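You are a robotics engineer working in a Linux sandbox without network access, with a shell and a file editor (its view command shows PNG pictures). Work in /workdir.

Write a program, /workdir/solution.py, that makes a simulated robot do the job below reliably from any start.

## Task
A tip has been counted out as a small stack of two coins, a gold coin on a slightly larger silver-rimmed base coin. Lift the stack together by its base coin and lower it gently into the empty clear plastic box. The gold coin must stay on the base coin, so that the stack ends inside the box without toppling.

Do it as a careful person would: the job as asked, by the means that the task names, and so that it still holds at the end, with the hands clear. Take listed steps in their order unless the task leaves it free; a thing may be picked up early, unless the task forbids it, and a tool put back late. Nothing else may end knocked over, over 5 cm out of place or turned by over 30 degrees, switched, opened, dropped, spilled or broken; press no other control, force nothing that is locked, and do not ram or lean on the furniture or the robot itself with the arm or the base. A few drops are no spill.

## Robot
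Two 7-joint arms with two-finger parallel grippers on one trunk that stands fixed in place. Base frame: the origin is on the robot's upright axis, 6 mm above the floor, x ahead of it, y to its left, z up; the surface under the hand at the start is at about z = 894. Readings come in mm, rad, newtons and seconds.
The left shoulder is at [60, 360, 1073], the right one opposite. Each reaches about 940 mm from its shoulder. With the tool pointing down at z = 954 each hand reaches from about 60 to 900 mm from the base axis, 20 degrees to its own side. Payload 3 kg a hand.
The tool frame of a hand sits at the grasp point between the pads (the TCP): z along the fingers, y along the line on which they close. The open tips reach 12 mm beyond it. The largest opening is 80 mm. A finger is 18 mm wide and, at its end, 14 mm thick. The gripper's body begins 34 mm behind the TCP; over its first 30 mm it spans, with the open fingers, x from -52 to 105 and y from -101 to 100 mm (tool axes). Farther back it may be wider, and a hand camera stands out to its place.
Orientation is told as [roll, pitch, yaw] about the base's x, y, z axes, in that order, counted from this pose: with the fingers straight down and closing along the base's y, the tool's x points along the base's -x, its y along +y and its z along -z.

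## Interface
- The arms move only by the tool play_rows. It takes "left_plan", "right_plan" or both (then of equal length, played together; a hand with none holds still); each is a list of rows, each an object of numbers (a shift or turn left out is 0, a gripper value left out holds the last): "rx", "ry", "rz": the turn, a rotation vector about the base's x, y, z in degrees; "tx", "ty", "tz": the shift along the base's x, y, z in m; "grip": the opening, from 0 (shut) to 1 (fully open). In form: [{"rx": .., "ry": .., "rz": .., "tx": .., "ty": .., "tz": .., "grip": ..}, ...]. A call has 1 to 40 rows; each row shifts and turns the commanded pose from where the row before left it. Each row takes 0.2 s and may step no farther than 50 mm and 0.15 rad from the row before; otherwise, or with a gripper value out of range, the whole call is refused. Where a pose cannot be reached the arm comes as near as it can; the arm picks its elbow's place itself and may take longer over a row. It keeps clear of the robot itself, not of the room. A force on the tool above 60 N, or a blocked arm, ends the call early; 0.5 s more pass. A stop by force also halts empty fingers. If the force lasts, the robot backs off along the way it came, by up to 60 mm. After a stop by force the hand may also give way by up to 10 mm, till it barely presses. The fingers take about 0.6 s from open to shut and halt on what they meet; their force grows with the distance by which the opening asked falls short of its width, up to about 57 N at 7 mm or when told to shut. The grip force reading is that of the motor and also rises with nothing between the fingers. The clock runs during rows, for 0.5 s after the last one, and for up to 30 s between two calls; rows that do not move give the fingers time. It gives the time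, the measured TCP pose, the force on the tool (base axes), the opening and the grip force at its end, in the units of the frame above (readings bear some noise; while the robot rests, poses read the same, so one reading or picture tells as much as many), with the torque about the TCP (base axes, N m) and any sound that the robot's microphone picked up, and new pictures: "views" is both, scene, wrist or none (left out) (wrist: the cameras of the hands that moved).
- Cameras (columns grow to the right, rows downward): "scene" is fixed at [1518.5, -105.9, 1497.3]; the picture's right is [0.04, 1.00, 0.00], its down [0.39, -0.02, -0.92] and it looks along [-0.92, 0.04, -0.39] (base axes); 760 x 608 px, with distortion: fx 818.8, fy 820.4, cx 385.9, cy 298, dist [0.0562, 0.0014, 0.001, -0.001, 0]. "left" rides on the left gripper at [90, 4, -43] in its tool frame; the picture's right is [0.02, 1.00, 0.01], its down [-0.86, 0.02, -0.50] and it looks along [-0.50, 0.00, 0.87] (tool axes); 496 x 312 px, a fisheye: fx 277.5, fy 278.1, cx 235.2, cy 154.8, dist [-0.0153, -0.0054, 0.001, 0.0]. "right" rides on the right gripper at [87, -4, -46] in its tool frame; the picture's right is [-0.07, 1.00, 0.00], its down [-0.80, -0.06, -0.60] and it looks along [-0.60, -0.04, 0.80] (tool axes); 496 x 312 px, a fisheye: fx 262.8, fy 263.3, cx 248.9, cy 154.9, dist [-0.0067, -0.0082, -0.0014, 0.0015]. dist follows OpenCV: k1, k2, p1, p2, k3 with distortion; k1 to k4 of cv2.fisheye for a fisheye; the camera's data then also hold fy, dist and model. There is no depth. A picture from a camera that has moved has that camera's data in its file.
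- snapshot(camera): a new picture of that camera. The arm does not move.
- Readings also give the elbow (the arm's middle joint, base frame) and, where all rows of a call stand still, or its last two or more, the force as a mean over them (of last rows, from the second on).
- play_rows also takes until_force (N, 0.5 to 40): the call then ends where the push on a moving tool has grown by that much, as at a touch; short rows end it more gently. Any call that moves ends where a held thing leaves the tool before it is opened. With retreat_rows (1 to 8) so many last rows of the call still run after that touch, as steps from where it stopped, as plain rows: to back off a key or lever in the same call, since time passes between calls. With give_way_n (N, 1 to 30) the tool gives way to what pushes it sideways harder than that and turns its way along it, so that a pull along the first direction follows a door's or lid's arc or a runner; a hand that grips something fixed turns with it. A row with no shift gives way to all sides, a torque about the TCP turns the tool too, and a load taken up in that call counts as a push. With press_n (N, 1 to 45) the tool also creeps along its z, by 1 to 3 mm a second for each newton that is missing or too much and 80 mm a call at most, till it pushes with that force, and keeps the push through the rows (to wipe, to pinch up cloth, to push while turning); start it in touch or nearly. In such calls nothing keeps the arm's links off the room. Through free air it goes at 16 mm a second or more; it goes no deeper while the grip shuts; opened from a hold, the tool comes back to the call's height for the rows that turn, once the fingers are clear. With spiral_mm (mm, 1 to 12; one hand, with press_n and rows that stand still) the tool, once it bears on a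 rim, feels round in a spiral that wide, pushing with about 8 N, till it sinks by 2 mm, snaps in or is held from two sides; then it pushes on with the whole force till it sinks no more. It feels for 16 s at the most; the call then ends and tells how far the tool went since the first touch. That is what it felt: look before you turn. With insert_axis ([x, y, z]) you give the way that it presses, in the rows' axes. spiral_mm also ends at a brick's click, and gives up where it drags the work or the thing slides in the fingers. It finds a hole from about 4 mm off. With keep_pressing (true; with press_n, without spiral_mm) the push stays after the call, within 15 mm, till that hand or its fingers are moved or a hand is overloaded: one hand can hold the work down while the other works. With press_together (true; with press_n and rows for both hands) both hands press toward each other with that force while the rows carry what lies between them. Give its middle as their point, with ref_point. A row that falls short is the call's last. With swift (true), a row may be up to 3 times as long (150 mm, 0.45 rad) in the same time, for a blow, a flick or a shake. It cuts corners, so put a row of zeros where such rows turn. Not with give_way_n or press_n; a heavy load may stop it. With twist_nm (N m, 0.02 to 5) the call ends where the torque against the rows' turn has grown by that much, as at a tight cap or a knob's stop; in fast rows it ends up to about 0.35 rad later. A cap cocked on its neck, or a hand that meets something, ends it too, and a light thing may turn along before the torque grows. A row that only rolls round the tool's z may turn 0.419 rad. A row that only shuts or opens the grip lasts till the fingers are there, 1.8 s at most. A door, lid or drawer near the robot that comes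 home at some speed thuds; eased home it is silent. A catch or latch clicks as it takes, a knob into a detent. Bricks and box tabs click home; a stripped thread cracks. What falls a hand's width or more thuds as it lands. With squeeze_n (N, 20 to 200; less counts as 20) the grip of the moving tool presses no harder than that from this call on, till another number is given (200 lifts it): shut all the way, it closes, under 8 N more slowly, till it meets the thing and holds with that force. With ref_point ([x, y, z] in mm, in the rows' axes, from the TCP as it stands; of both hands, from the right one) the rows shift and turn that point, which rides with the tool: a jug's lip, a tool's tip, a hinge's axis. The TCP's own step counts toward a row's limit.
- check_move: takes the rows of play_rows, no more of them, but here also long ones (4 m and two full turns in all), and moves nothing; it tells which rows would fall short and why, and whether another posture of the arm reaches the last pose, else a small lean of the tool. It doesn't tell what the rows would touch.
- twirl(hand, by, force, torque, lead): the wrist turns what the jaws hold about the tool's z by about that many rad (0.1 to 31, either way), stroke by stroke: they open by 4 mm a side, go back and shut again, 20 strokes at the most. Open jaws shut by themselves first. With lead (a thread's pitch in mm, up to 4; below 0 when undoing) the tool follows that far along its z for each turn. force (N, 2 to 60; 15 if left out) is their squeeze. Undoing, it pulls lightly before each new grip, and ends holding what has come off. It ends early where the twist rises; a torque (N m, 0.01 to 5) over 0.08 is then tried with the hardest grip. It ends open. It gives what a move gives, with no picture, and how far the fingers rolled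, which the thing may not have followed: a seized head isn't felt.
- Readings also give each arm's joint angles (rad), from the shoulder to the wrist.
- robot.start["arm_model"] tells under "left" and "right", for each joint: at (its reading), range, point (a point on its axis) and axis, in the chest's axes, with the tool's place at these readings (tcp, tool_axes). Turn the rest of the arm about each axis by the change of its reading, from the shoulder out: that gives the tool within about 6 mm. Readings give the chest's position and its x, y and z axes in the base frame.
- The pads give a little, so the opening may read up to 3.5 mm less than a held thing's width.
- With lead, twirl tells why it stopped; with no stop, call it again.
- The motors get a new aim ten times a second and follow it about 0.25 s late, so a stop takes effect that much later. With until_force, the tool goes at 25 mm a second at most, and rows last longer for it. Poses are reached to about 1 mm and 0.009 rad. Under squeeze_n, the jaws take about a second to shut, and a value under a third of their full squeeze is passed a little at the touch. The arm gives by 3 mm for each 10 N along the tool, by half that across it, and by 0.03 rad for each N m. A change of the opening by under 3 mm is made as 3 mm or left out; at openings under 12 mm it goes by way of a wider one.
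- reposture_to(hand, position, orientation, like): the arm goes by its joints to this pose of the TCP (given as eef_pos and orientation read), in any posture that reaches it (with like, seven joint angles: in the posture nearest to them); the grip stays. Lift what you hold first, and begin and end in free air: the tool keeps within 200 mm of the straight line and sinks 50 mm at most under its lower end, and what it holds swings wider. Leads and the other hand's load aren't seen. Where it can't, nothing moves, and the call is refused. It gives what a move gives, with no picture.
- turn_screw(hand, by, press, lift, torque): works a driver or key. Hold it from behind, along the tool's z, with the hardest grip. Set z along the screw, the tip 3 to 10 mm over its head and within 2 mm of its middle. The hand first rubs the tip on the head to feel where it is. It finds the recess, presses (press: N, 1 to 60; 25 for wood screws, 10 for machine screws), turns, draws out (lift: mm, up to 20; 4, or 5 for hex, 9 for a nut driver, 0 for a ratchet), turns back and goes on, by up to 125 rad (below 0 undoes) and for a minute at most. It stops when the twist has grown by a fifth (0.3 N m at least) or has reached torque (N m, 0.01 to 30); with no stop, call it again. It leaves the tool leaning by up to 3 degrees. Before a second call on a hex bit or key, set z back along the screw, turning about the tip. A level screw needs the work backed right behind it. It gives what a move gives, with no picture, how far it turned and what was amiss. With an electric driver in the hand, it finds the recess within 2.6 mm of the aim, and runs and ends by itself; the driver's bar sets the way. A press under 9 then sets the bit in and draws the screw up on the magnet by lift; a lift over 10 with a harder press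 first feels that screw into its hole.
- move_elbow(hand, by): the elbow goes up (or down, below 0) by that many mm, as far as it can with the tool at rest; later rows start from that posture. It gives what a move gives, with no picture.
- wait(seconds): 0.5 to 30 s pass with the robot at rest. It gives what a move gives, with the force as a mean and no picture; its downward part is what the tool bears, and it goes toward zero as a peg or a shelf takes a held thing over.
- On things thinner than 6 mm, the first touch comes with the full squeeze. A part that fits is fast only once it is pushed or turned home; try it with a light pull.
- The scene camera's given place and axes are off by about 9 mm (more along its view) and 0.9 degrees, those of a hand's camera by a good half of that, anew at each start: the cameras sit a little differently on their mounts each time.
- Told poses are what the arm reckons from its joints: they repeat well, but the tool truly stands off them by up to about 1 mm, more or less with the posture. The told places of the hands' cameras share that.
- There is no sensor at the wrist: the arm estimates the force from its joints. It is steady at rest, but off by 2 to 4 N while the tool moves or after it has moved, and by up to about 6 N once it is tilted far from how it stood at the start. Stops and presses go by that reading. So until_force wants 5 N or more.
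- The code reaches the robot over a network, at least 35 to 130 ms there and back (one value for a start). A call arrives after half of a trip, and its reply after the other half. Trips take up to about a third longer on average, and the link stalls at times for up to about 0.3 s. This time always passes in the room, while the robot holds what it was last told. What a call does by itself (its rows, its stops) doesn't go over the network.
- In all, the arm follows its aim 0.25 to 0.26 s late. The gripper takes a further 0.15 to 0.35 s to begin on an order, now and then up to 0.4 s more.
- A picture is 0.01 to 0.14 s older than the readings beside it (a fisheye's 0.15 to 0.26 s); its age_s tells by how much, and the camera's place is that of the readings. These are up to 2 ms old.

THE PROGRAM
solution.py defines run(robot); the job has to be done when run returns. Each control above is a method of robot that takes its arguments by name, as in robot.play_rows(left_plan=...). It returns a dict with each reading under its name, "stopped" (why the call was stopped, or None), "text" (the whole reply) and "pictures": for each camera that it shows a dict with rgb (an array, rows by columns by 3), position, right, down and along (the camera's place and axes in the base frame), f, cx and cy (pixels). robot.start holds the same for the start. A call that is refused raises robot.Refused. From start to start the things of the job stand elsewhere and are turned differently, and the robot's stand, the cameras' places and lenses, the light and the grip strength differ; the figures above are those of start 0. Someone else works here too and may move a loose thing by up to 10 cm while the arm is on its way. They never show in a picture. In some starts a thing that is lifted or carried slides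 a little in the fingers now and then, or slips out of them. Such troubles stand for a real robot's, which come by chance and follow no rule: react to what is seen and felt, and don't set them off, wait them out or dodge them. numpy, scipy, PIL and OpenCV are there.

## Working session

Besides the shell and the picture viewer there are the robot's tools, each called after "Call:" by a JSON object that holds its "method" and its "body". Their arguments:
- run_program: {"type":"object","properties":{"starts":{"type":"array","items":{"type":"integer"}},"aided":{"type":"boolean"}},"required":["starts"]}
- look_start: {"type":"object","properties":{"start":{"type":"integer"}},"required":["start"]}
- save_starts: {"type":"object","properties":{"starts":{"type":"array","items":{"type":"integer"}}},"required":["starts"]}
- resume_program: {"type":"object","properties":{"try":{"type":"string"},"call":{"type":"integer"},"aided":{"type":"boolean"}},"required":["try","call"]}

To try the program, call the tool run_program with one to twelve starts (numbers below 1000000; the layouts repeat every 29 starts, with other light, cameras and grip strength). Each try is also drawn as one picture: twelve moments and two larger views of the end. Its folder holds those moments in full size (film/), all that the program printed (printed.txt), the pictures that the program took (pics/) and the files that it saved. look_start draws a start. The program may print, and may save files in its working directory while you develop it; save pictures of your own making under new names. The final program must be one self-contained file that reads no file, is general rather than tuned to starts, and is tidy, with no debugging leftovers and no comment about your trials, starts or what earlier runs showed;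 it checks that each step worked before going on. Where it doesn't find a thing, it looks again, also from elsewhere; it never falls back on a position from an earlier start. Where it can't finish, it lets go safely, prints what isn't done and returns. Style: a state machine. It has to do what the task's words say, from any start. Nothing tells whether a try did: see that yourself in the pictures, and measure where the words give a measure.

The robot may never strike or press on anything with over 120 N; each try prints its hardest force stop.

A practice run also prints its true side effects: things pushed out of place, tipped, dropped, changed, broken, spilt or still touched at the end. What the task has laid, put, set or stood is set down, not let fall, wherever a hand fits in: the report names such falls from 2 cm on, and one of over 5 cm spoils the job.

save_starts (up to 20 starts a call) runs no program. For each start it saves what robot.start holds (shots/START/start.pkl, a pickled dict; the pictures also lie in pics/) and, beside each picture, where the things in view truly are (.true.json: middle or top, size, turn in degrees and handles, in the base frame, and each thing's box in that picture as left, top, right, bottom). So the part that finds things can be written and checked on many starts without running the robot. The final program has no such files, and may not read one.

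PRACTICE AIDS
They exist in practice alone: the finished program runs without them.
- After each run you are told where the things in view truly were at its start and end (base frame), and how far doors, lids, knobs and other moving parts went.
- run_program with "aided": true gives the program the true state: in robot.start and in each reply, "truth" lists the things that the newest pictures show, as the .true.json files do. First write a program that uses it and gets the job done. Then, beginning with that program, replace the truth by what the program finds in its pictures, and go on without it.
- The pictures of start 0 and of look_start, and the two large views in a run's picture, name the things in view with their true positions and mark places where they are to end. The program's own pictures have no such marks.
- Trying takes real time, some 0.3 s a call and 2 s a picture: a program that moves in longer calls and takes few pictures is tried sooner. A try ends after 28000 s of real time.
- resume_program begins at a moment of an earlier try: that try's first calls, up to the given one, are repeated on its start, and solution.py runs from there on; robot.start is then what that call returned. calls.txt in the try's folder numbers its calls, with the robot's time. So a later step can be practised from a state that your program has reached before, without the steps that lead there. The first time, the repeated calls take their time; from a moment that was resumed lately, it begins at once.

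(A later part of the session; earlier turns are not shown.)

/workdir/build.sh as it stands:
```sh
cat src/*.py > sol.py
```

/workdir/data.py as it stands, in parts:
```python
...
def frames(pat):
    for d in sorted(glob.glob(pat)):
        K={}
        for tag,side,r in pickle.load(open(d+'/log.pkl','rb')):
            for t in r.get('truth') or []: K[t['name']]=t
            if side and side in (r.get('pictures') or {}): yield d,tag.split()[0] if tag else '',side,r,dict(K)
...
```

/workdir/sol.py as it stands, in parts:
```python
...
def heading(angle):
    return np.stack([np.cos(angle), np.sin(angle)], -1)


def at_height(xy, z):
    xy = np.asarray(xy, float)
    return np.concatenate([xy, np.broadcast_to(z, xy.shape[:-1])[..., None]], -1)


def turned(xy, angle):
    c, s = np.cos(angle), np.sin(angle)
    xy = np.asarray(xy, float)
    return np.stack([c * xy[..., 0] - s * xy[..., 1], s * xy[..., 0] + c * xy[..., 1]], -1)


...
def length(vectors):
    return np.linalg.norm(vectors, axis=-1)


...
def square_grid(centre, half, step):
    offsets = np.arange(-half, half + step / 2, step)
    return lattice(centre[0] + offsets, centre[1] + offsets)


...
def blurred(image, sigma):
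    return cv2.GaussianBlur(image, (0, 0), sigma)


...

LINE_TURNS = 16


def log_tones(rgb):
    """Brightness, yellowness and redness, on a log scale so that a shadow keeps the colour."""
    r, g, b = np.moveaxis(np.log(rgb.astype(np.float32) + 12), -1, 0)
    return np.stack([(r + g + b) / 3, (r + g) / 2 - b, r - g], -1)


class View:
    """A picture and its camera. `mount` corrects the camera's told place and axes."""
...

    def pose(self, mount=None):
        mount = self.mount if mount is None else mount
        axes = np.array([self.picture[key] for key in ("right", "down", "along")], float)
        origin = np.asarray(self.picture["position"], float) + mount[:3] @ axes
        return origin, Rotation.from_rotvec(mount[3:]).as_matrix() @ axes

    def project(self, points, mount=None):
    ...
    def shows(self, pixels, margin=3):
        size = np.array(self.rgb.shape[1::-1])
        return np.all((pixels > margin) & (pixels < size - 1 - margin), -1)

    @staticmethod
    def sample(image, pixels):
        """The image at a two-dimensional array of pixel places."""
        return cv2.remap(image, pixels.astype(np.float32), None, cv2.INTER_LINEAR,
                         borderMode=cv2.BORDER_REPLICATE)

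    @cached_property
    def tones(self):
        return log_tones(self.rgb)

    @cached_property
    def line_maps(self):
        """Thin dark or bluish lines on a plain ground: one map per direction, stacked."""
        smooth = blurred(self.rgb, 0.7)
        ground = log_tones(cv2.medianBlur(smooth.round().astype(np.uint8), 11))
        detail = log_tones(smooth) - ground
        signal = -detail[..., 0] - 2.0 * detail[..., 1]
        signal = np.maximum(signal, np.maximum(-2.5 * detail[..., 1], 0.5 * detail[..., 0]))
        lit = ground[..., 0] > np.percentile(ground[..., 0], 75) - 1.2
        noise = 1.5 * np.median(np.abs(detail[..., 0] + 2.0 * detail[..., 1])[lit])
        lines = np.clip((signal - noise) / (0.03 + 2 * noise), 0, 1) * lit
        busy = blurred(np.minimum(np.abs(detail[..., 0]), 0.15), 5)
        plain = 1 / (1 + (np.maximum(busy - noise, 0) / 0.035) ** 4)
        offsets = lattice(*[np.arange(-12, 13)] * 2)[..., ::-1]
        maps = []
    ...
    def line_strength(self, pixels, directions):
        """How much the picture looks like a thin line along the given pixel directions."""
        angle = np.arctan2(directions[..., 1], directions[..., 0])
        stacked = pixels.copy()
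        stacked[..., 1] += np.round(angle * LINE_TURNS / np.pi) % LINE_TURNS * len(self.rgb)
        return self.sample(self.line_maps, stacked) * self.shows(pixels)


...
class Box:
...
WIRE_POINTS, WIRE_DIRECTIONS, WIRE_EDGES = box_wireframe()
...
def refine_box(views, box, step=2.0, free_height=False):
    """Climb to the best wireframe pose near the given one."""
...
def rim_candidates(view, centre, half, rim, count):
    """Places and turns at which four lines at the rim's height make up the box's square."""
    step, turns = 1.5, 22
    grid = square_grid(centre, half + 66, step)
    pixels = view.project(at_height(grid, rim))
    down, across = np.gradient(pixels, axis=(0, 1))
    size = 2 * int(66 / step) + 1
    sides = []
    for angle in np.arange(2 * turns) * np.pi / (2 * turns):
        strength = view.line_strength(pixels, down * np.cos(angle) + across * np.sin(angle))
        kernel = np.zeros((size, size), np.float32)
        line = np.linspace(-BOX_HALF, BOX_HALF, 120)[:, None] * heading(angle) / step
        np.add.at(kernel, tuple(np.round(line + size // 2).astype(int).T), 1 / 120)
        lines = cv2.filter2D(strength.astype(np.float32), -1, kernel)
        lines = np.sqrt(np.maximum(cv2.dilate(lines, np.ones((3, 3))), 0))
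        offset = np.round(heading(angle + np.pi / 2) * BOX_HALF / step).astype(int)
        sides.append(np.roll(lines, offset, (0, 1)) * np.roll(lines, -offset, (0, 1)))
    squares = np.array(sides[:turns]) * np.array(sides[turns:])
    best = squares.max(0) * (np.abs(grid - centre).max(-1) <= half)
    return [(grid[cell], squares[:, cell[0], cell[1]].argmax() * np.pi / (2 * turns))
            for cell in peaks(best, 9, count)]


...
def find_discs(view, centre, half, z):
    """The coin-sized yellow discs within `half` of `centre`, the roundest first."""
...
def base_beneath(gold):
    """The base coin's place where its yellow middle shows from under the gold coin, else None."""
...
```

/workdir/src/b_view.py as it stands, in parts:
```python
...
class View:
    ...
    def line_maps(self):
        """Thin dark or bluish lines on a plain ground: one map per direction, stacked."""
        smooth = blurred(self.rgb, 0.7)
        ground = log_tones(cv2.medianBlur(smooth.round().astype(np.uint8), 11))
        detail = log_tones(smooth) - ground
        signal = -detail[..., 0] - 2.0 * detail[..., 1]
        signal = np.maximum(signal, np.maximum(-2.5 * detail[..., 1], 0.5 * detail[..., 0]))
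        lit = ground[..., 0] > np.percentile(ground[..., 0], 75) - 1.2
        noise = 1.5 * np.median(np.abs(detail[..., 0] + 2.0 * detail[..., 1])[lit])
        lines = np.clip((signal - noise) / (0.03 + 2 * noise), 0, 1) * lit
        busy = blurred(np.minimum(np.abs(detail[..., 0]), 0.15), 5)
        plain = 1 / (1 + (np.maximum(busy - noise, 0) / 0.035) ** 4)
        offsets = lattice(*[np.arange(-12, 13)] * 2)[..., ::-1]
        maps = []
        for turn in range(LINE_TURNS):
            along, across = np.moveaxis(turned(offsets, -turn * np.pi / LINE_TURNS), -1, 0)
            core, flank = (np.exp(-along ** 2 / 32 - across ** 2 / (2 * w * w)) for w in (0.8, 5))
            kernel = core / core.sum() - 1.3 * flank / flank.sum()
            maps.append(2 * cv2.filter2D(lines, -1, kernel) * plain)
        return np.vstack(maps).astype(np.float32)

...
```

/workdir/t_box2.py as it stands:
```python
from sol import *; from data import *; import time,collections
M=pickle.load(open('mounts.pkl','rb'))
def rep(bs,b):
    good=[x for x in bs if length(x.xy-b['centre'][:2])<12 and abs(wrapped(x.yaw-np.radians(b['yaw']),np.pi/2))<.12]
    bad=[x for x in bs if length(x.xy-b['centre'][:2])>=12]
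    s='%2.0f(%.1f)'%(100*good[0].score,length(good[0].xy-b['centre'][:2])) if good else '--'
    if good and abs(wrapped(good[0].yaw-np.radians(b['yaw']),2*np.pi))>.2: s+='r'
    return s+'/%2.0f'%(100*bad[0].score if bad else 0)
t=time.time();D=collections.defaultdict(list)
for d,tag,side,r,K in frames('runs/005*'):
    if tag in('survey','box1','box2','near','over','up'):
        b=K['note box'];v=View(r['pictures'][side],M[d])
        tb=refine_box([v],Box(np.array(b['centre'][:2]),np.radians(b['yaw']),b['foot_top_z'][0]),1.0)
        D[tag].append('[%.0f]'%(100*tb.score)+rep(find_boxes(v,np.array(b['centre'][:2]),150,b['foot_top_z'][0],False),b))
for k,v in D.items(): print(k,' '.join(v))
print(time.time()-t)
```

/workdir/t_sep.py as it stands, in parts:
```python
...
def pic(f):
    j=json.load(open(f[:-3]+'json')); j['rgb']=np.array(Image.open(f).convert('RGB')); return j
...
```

View /workdir/v/m.png

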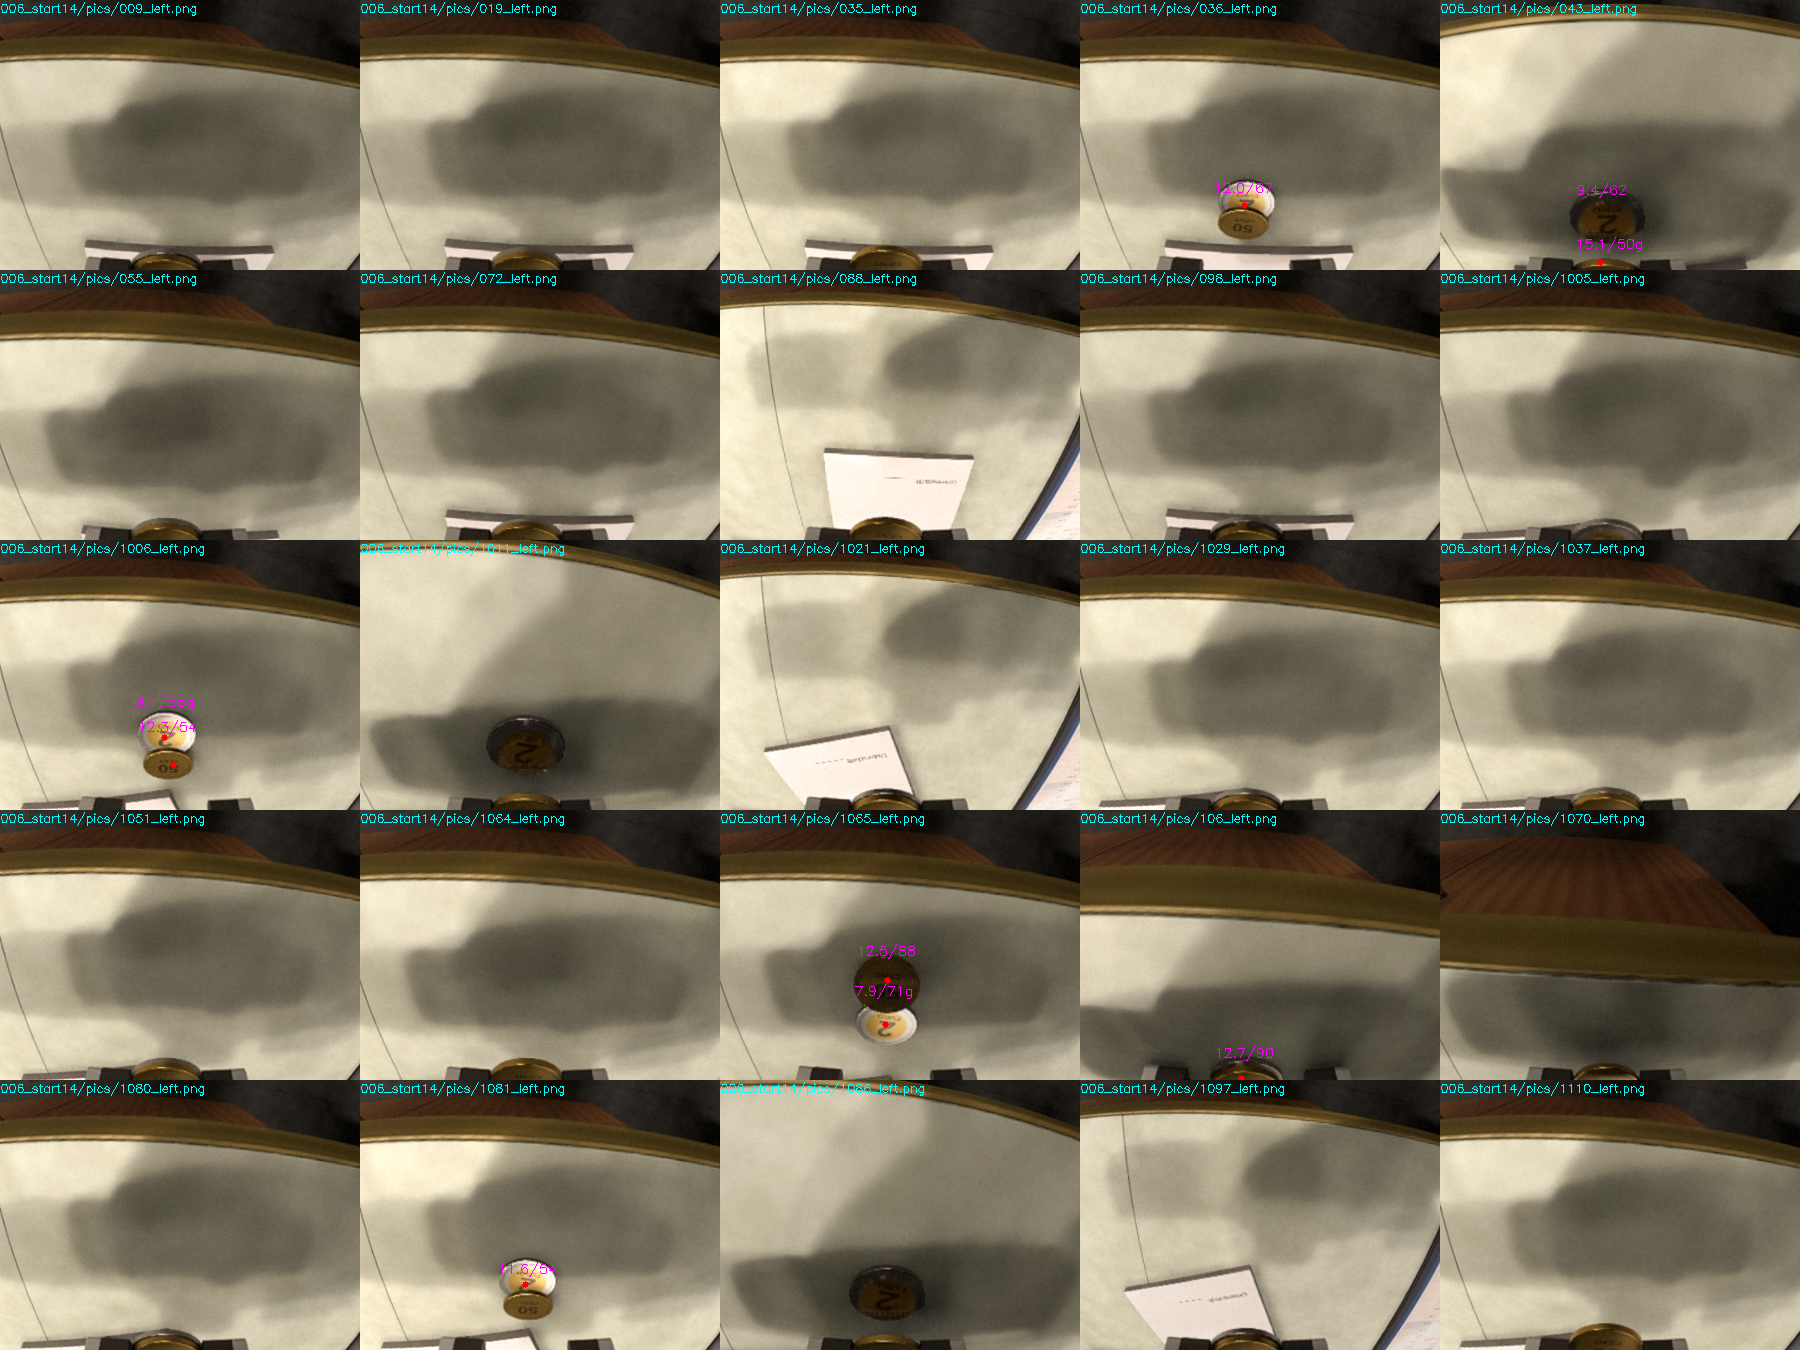

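```bash
cd /workdir && python - <<'E'
import re
p='src/b_view.py'; s=open(p).read()
s=s.replace('''def log_tones(rgb):
    """Brightness, yellowness and redness, on a log scale so that a shadow keeps the colour."""
    r, g, b = np.moveaxis(np.log(rgb.astype(np.float32) + 12), -1, 0)''','''def log_tones(rgb):
    """Brightness, yellowness and redness, on a log scale so that a shadow keeps the colour."""
    r, g, b = np.moveaxis(np.log(rgb.astype(np.float32) + OFF), -1, 0)''').replace('LINE_TURNS = 16\n','LINE_TURNS = 16\nOFF = 12\n')
s=s.replace('''    def pose(self, mount=None):''','''    def halved(self):
        """The same view at half the size, in which the edges of a near box are thin lines."""
        small = dict(self.picture)
        small["rgb"] = cv2.resize(self.rgb, None, fx=0.5, fy=0.5, interpolation=cv2.INTER_AREA)
        small.update({key: small[key] / 2 for key in ("f", "fy") if key in small})
        small.update({key: small[key] / 2 - 0.25 for key in ("cx", "cy")})
        return View(small, self.mount)

    def pose(self, mount=None):''')
s=s.replace('''    @cached_property
    def line_maps(self):''','''    @cached_property
    def bare(self):
        """1 where the picture is as light and as pale as the counter, else 0."""
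        tones = blurred(self.tones, 1.5)
        light = tones[..., 0] > np.percentile(tones[..., 0], 65)
        change = tones - np.median(tones[light], 0)
        pale = (change[..., 0] > -0.6) & (length(change[..., 1:]) < 0.2)
        return cv2.erode(pale.astype(np.float32), np.ones((3, 3)))

    @cached_property
    def line_maps(self):''')
s+='''

def clutter(views, points):
    """Which of the points none of the views looks through on to the bare counter."""
    free = np.zeros(points.shape[:-1], bool)
    for view in views:
        pixels = view.project(points)
        free |= view.shows(pixels) & (view.sample(view.bare, pixels) > 0.5)
    return ~free
'''
open(p,'w').write(s)
p='src/c_box.py'; s=open(p).read()
s=s.replace("np.sqrt(np.maximum(cv2.dilate(lines, np.ones((3, 3))), 0))","np.sqrt(np.maximum(cv2.dilate(lines, np.ones((3, 3))), 0) + 0.06)").replace('count=5','count=8')
open(p,'w').write(s)
E
sh build.sh; python t_box2.py; cat > /tmp/a.py <<'E'
import sys; sys.path.insert(0,'/workdir')
import sol
from sol import *; from data import *; import collections
from t_sep import pic
from PIL import Image
M=pickle.load(open('mounts.pkl','rb'))
F=list(frames('runs/005*'))
for off in(12,6,3):
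    sol.OFF=off
    D=collections.defaultdict(list)
    for d,tag,side,r,K in F:
        if tag in('survey','coin4','coin5','up'):
            v=View(r['pictures'][side],M[d]); c=np.array(K['fifty cent coin']['centre']); ds=find_discs(v,c[:2],30,c[2])
            D[tag].append('%.1f/%.0f%s%s'%(ds[0].radius,ds[0].roundness*100,'g'*int(ds[0].glare),'B'*(base_beneath(ds[0]) is not None)) if ds else '-')
    for n in('043','1011','1086'):
        v=View(pic(f'runs/006_start14/pics/{n}_left.png')); o,a=v.pose(); T=T0(14)['note box']['foot_top_z'][0];c=o+a[2]*(T-o[2])/a[2][2]
        D['dark'].append(','.join('%.1f/%.0f'%(x.radius,x.roundness*100) for x in find_discs(v,c[:2],60,T+2))or'-')
    print(off)
    for k,v in D.items(): print(k,' '.join(v))
sol.OFF=12
tiles=[]
for d in M:
    vs=[View(r['pictures'][side],M[d]) for dd,tag,side,r,K in F if dd==d and tag in('survey','box1','box2','coin1','coin2')]
    K=[K for dd,tag,side,r,K in F if dd==d and tag=='coin1'][0]
    g=square_grid([680,-20],300,2); T=K['note box']['foot_top_z'][0]
    im=np.stack([255-120*clutter(vs,at_height(g,T+h)) for h in(0,45,80)],-1).astype(np.uint8).copy()
    px=lambda p:(int((p[1]+320)/2),int((p[0]-380)/2))
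    L=pickle.load(open(d+'/log.pkl','rb'))
    for t in L[0][2]['truth']:
        if 'key' in t['name']: continue
        c=turned(np.array([[1,1],[1,-1],[-1,-1],[-1,1]])*t['size'][:2]/2,np.radians(t['yaw']))+t['centre'][:2]
        cv2.polylines(im,[np.array([px(q) for q in c])],True,(0,0,0))
    tiles.append(im)
Image.fromarray(np.vstack([np.hstack(tiles[i:i+4]) for i in range(0,12,4)])).save('v/m.png')
ups=[r['pictures'][side]['rgb'][:260,100:400] for d,tag,side,r,K in F if tag=='up']
Image.fromarray(np.vstack([np.hstack(ups[i:i+6]) for i in range(0,12,6)])).save('v/m2.png')
E
python /tmp/a.py
```

```text
survey [65]66(1.2)/19 [71]70(1.4)r/49 [54]55(2.0)/29 [56]57(1.6)/26 [66]67(0.0)/24 [32]33(3.0)/17 [42]41(1.4)r/22 [36]36(2.5)/28 [55]56(3.7)/24 [48]48(1.5)/26 [53]53(0.3)/30 [58]59(0.6)/27
box1 [62]62(0.3)/30 [63]62(2.0)/23 [60]61(0.4)/28 [54]56(1.5)/21 [45]46(0.0)/30 [54]54(1.0)/23 [31]32(1.8)/16 [61]61(2.8)/32 [53]54(2.7)/30 [47]48(0.8)/10 [59]61(0.5)/27 [66]66(0.7)/38
box2 [61]63(0.6)/24 [39]40(1.4)/18 [58]58(0.8)/25 [49]49(0.8)/17 [44]45(0.5)/10 [40]41(0.9)/23 [50]51(1.1)/29 [55]56(1.5)/24 [50]50(2.6)/22 [37]37(0.4)/20 [57]58(0.5)/30 [69]70(0.7)/27
near [25]25(0.6)r/19 [43]44(1.2)/23 [26]26(1.5)/19 [21]21(1.0)/10 [25]25(0.6)/10 [34]35(4.0)/32 [3]--/ 8 [30]31(4.3)/17 [28]38(4.8)r/30 [19]19(0.4)/24 [18]18(1.1)/17 [27]26(2.5)/25
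over [28]29(0.8)/10 [19]20(1.2)/12 [41]41(0.0)/15 [13]13(0.8)/12 [12]12(0.5)/ 5 [17]18(0.4)/ 6 [23]24(1.2)r/13 [16]17(2.8)/16 [25]27(2.2)/38 [22]22(0.7)/11 [37]39(0.4)/15 [21]21(1.0)/12
up [62]61(1.2)/20 [39]40(0.9)/12 [56]57(0.4)/24 [31]31(1.0)/15 [24]24(0.8)/ 9 [43]44(0.4)/17 [42]42(1.5)/19 [42]42(2.4)/20 [42]42(2.7)/35 [36]36(0.7)/12 [54]53(0.4)/25 [45]45(0.9)/16
36.94516134262085
12
survey 11.1/100 11.4/100 11.1/100 11.1/100 11.3/100 10.5/100 11.4/100 11.0/100 11.0/100 10.9/100 10.6/100 11.0/100
coin4 12.3/100 12.0/88g 12.9/90 11.6/100 12.1/98 11.8/100 12.7/90g 12.2/98 11.2/94 11.2/100 12.5/94 11.4/83g
coin5 11.8/96 12.0/90 12.1/100 11.8/98 11.6/100 12.0/100 12.2/90 12.0/98 11.4/96 11.5/98 11.9/96 11.7/88
up 11.3/100 11.9/100 11.7/100 11.6/100 11.8/90 - 11.8/83 - - 11.5/100 11.2/100 11.4/100
dark 9.7/62 - -
6
survey 11.0/100 11.3/100 11.0/100 11.1/100 11.2/100 10.5/100 11.4/100 11.0/100 11.0/100 10.9/100 10.6/100 11.0/100
coin4 12.3/100 12.0/88g 13.0/90 11.6/100 12.2/98 11.8/100g 12.8/88g 12.2/98 11.2/96 11.1/98 12.5/98 11.3/79g
coin5 11.8/96 12.0/88 12.1/100 11.8/96 11.6/100 12.0/100 12.3/88 12.0/98 11.4/100 11.4/98 11.9/94 11.7/85
up 11.3/100 11.9/100 11.7/100 11.6/100 11.7/90 - 11.7/83 - - 11.5/96 11.2/100 11.4/100
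dark - - -
3
survey 11.0/100 11.3/100 11.0/100 11.0/100 11.2/100 10.5/100 11.3/100 11.0/100 10.9/100 10.9/100 10.5/100 10.9/100
coin4 12.3/100 12.0/88g 13.0/90 11.6/100 12.2/96 11.8/100g 12.9/88g 12.2/98 11.2/81 11.1/100 12.6/96 11.3/77g
coin5 11.8/96 12.0/85 12.2/96 11.8/96 11.6/100 12.1/92 12.3/83 12.0/98 11.4/100 11.4/98 11.9/94 11.8/88
up 11.2/100 11.8/98 11.6/100 11.5/100 11.7/90 - 11.7/83 - - 11.5/96 11.1/100 11.4/100
dark - - -Traceback (most recent call last):
  File "/tmp/a.py", line 31, in <module>
    c=turned(np.array([[1,1],[1,-1],[-1,-1],[-1,1]])*t['size'][:2]/2,np.radians(t['yaw']))+t['centre'][:2]
                                                     ~^^^^^^^^
KeyError: 'size'
```

View /workdir/v/m.png

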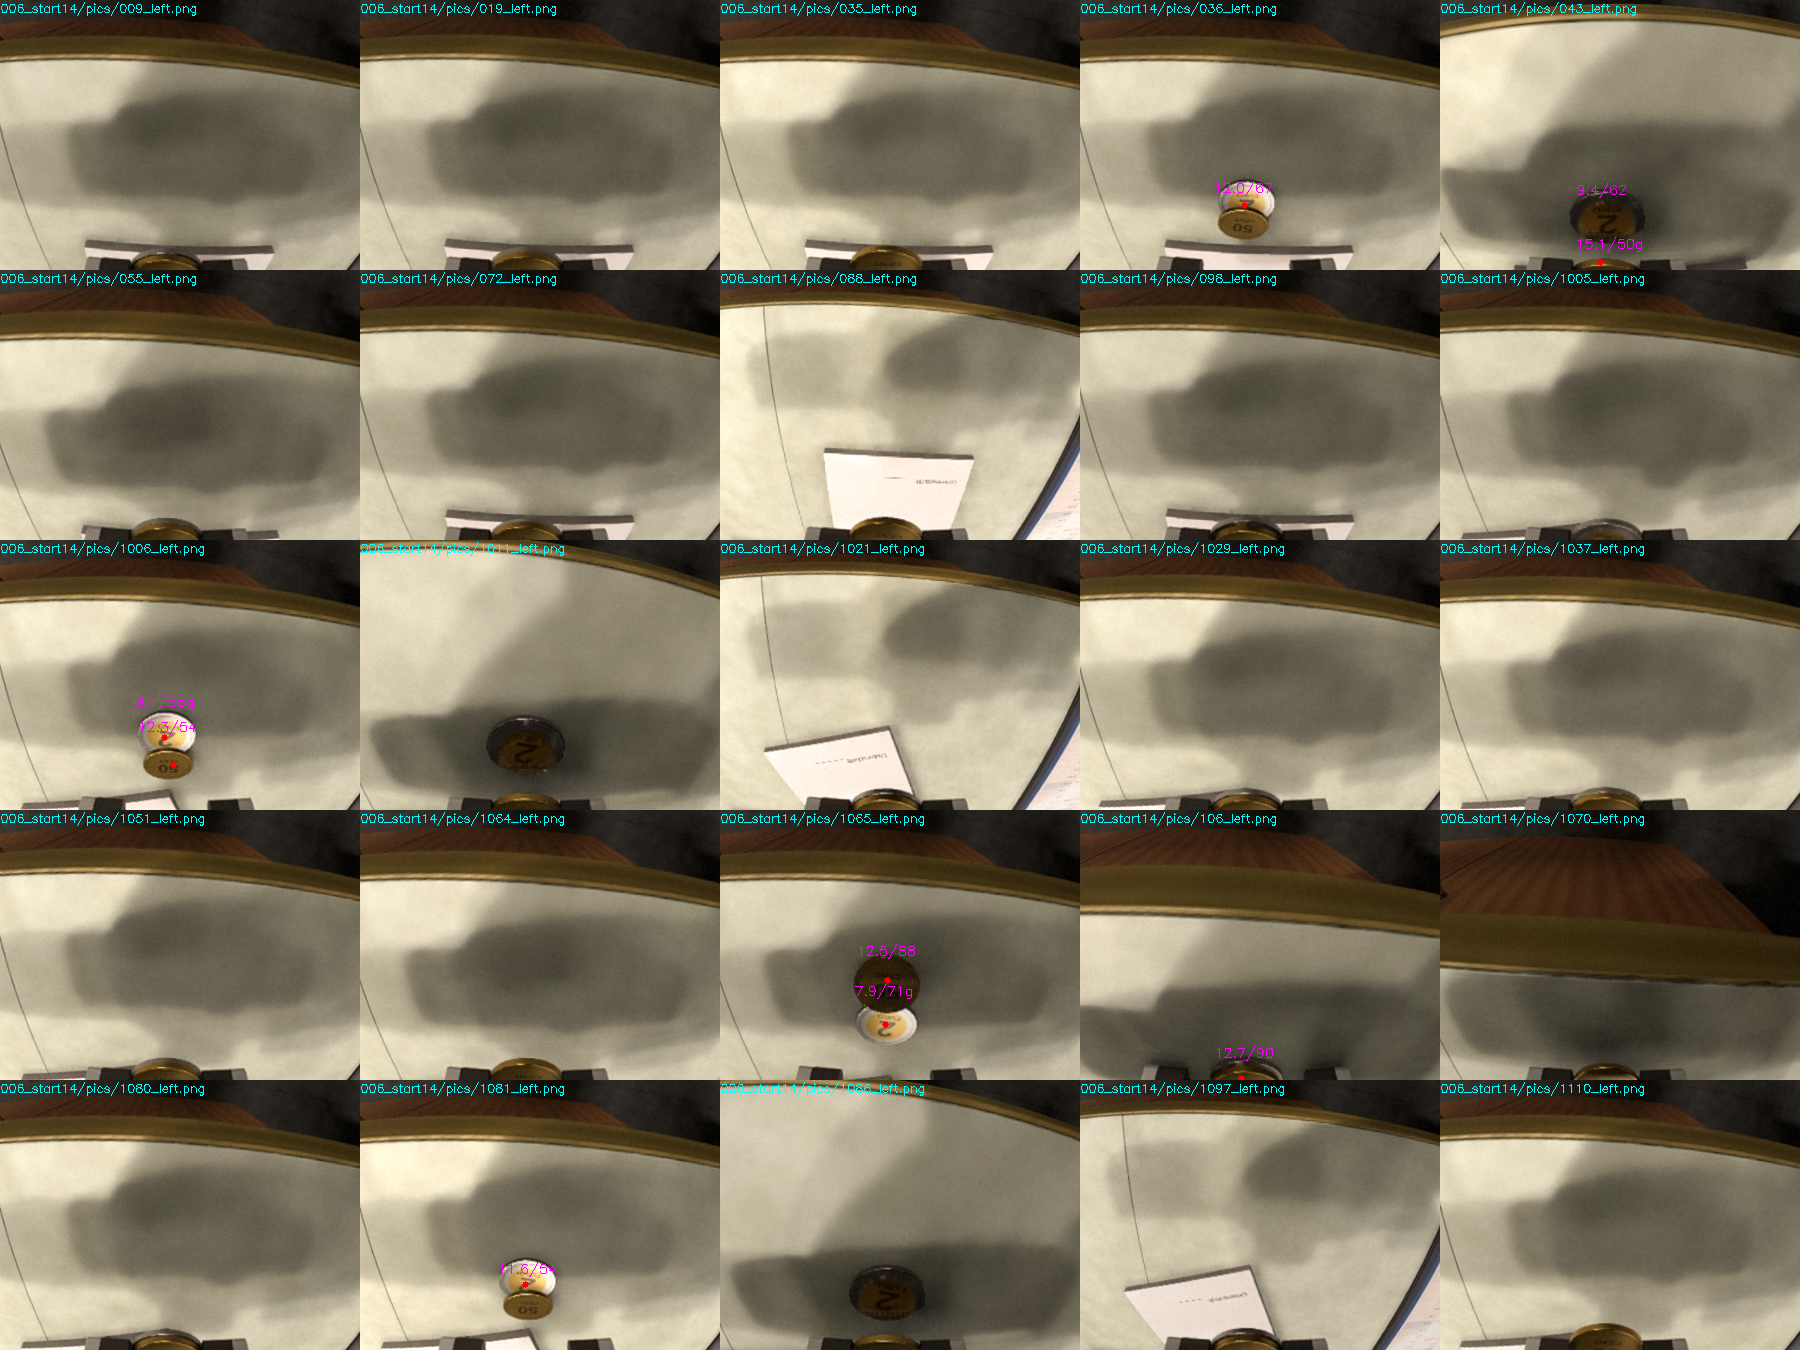

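View /workdir/v/m2.png

```text
The path /workdir/v/m2.png does not exist. Please provide a valid path.
```

```bash
cd /workdir && sed -i '/^OFF = 12/d; s/+ OFF)/+ 12)/' src/b_view.py && sh build.sh && sed -i "s/for off in(12,6,3)/for off in()/; s/if 'key' in t\['name'\]:/if 'key' in t['name'] or 'size' not in t:/" /tmp/a.py && python /tmp/a.py && python -c "
from PIL import Image
a=Image.open('v/m.png');b=Image.open('v/m2.png');b=b.resize((a.width,b.height*a.width//b.width));w=Image.new('RGB',(a.width,a.height+b.height));w.paste(a,(0,0));w.paste(b,(0,a.height));w.save('v/m3.png')"
cat > /tmp/b.py <<'E'
import sys; sys.path.insert(0,'/workdir')
from sol import *; from data import *
M=pickle.load(open('mounts.pkl','rb'))
def sup(view,box):
    pl=lambda p:at_height(turned(p[:,:2],box.yaw)+box.xy,p[:,2]+box.foot)[None]
    px=view.project(pl(WIRE_POINTS)); s=view.line_strength(px,view.project(pl(WIRE_POINTS+WIRE_DIRECTIONS))-px)[0]
    return min(s[np.abs(WIRE_DIRECTIONS[:,k])>.5].mean() for k in(0,1))
rng=np.random.default_rng(0)
for d,tag,side,r,K in frames('runs/005*'):
    if tag=='over':
        b=K['note box'];w=View(r['pictures'][side],M[d]).halved(); y=np.radians(b['yaw'])
        f=lambda o:refine_box([w],Box(np.array(b['centre'][:2])+o,y,b['foot_top_z'][0]),1.2)
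        t=f(0); fs=[f(rng.uniform(14,100)*heading(y+np.pi/4*rng.integers(8)+rng.normal()*.05)) for _ in range(100)]
        print(d,'%.2f %.2f'%(t.score,sup(w,t)),np.sort([x.score for x in fs])[[-1,-5,-10]].round(2),np.sort([sup(w,x) for x in fs])[[-1,-5,-10]].round(2))
E
python /tmp/b.py
```

```text
runs/005_start0 0.40 0.39 [0.14 0.1  0.09] [ 0.11  0.01 -0.01]
runs/005_start1 0.28 0.22 [0.11 0.07 0.05] [ 0.02  0.   -0.  ]
runs/005_start12 0.35 0.24 [0.15 0.12 0.09] [ 0.1  0.  -0. ]
runs/005_start13 0.21 0.14 [0.09 0.05 0.05] [ 0.03 -0.   -0.  ]
runs/005_start14 0.12 0.05 [0.09 0.03 0.01] [ 0.02  0.   -0.01]
runs/005_start17 0.30 0.27 [0.1  0.07 0.06] [ 0.01 -0.   -0.01]
runs/005_start25 0.25 0.26 [0.12 0.11 0.09] [0.17 0.07 0.01]
runs/005_start4 0.32 0.17 [0.19 0.18 0.15] [0.11 0.03 0.01]
runs/005_start5 0.37 0.41 [0.13 0.12 0.1 ] [0.15 0.06 0.02]
runs/005_start7 0.36 0.28 [0.17 0.11 0.08] [0.05 0.01 0.01]
runs/005_start8 0.35 0.36 [0.14 0.1  0.09] [ 0.05  0.01 -0.  ]
runs/005_start9 0.33 0.22 [0.12 0.12 0.05] [ 0.06  0.04 -0.01]
```

View /workdir/v/m3.png

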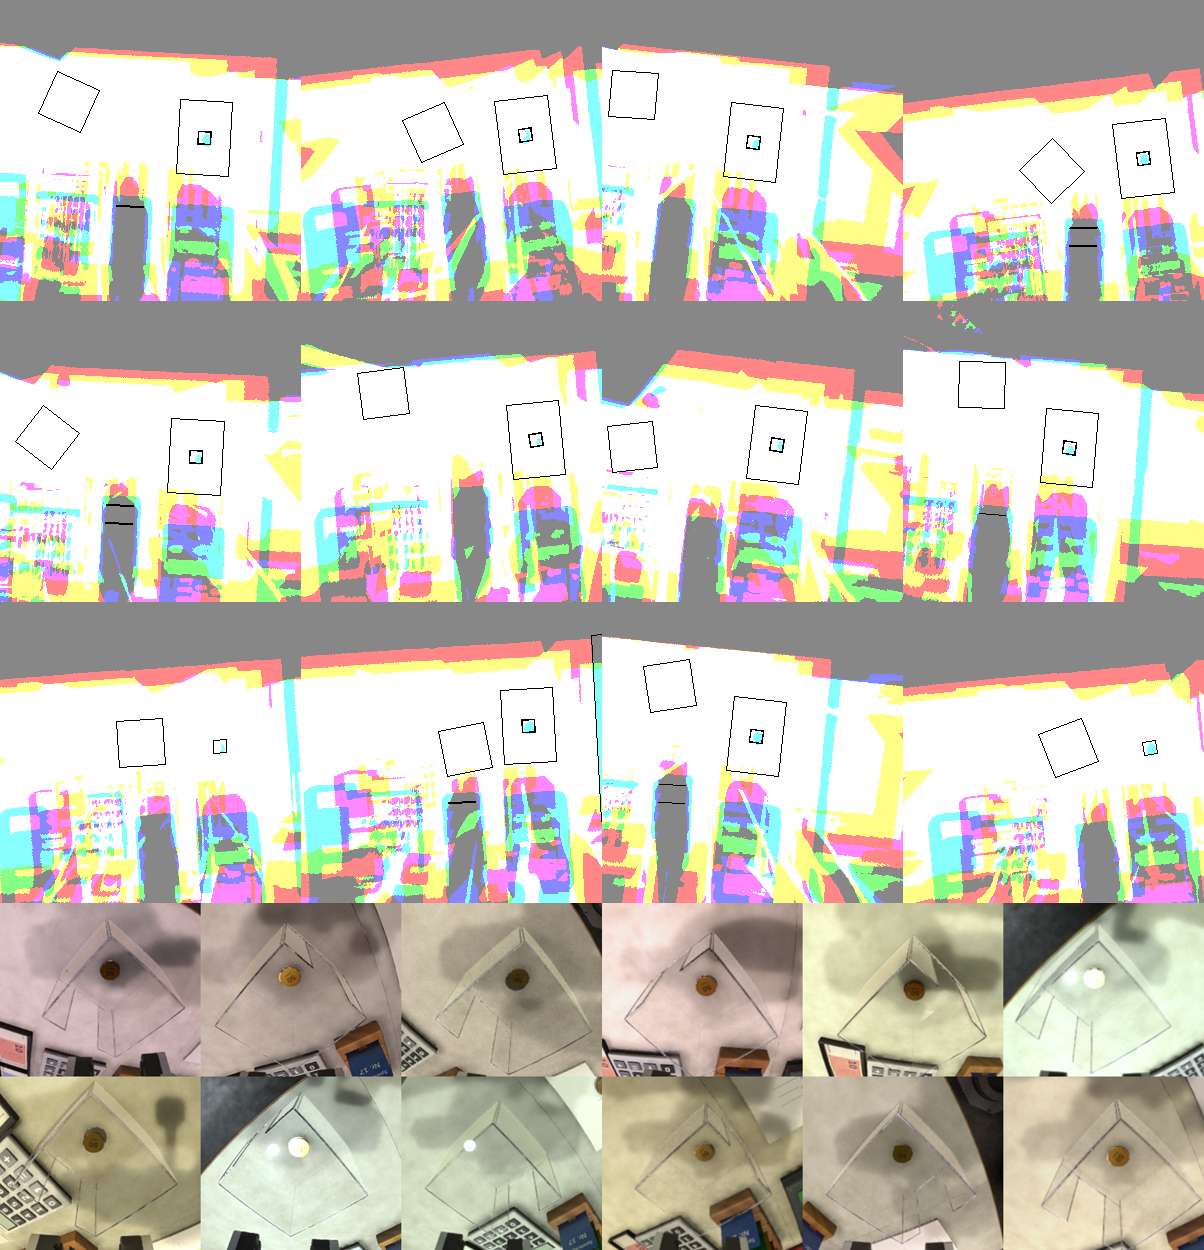

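```bash
cd /workdir && cp src/b_view.py /tmp/b_view_old.py && python - <<'E'
p='src/b_view.py'; s=open(p).read()
s=s.replace('''        busy = blurred(np.minimum(np.abs(detail[..., 0]), 0.15), 5)
        plain = 1 / (1 + (np.maximum(busy - noise, 0) / 0.035) ** 4)''','''        busy = cv2.medianBlur(cv2.convertScaleAbs(detail[..., 0], alpha=1000), 19) / 1000
        plain = 1 / (1 + (np.maximum(busy - noise / 2, 0) / 0.022) ** 4)''')
open(p,'w').write(s)
E
sh build.sh; python t_box2.py & python /tmp/b.py; wait
```

```text
runs/005_start0 0.45 0.45 [0.15 0.11 0.1 ] [ 0.12  0.01 -0.  ]
runs/005_start1 0.38 0.28 [0.16 0.09 0.07] [0.02 0.02 0.  ]
runs/005_start12 0.37 0.26 [0.15 0.13 0.09] [ 0.11  0.01 -0.  ]
runs/005_start13 0.32 0.18 [0.15 0.1  0.08] [ 0.04  0.   -0.  ]
runs/005_start14 0.17 0.07 [0.13 0.05 0.04] [ 0.01  0.   -0.  ]
runs/005_start17 0.35 0.33 [0.12 0.1  0.08] [ 0.04  0.01 -0.  ]
runs/005_start25 0.26 0.27 [0.14 0.11 0.1 ] [0.17 0.08 0.02]
runs/005_start4 0.41 0.19 [0.24 0.24 0.19] [0.11 0.03 0.01]
runs/005_start5 0.40 0.45 [0.14 0.14 0.11] [0.16 0.06 0.02]
runs/005_start7 0.39 0.30 [0.2  0.14 0.1 ] [0.05 0.02 0.02]
runs/005_start8 0.37 0.37 [0.15 0.1  0.09] [0.05 0.01 0.  ]
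runs/005_start9 0.46 0.40 [0.17 0.16 0.08] [ 0.1   0.07 -0.  ]
survey [67]67(1.2)/20 [72]71(1.4)r/50 [55]55(2.0)/30 [57]59(1.6)/25 [69]70(0.0)/25 [32]33(2.9)/17 [43]43(0.9)/22 [37]36(2.5)/29 [57]58(3.7)/25 [46]47(1.5)/25 [53]53(0.3)/30 [64]65(0.6)/28
box1 [68]70(0.5)/31 [65]65(2.0)/24 [62]64(0.4)/29 [66]67(1.5)/28 [62]63(0.0)/45 [57]58(1.0)/23 [37]38(1.8)/20 [65]64(3.0)/33 [57]58(2.7)/29 [50]51(0.6)/10 [63]64(0.5)/32 [73]73(0.7)/42
box2 [68]70(0.6)/26 [47]48(1.2)/23 [61]62(0.8)/27 [63]63(0.8)/26 [52]52(0.8)/16 [49]50(1.3)/27 [52]52(1.1)/30 [65]66(1.5)/32 [54]54(2.8)/23 [36]37(0.4)/21 [59]59(0.5)/30 [74]75(0.7)/29
near [38]39(2.8)/31 [54]55(1.5)/29 [30]31(1.5)/22 [34]35(0.9)/23 [35]35(0.2)/13 [36]37(4.0)/34 [5]--/ 9 [38]40(4.3)/24 [33]48(5.0)r/36 [22]22(0.4)/17 [19]--/24 [34]34(2.5)/28
over [45]46(0.7)/22 [40]41(1.4)/13 [44]43(0.0)/16 [27]26(0.8)/15 [23]23(0.5)/11 [31]33(0.4)/12 [25]26(1.2)r/15 [37]37(2.5)/21 [38]40(2.2)/40 [32]33(0.8)/ 9 [44]46(0.4)/15 [40]40(0.8)/20
up [72]72(1.2)/24 [55]55(0.9)/17 [60]61(0.4)/26 [51]51(1.0)/25 [37]38(0.6)/16 [51]53(0.4)/19 [46]46(1.5)/20 [59]59(2.1)/27 [52]52(2.4)/36 [42]42(0.8)/13 [58]57(0.4)/24 [59]61(0.9)/21
38.68697381019592
```

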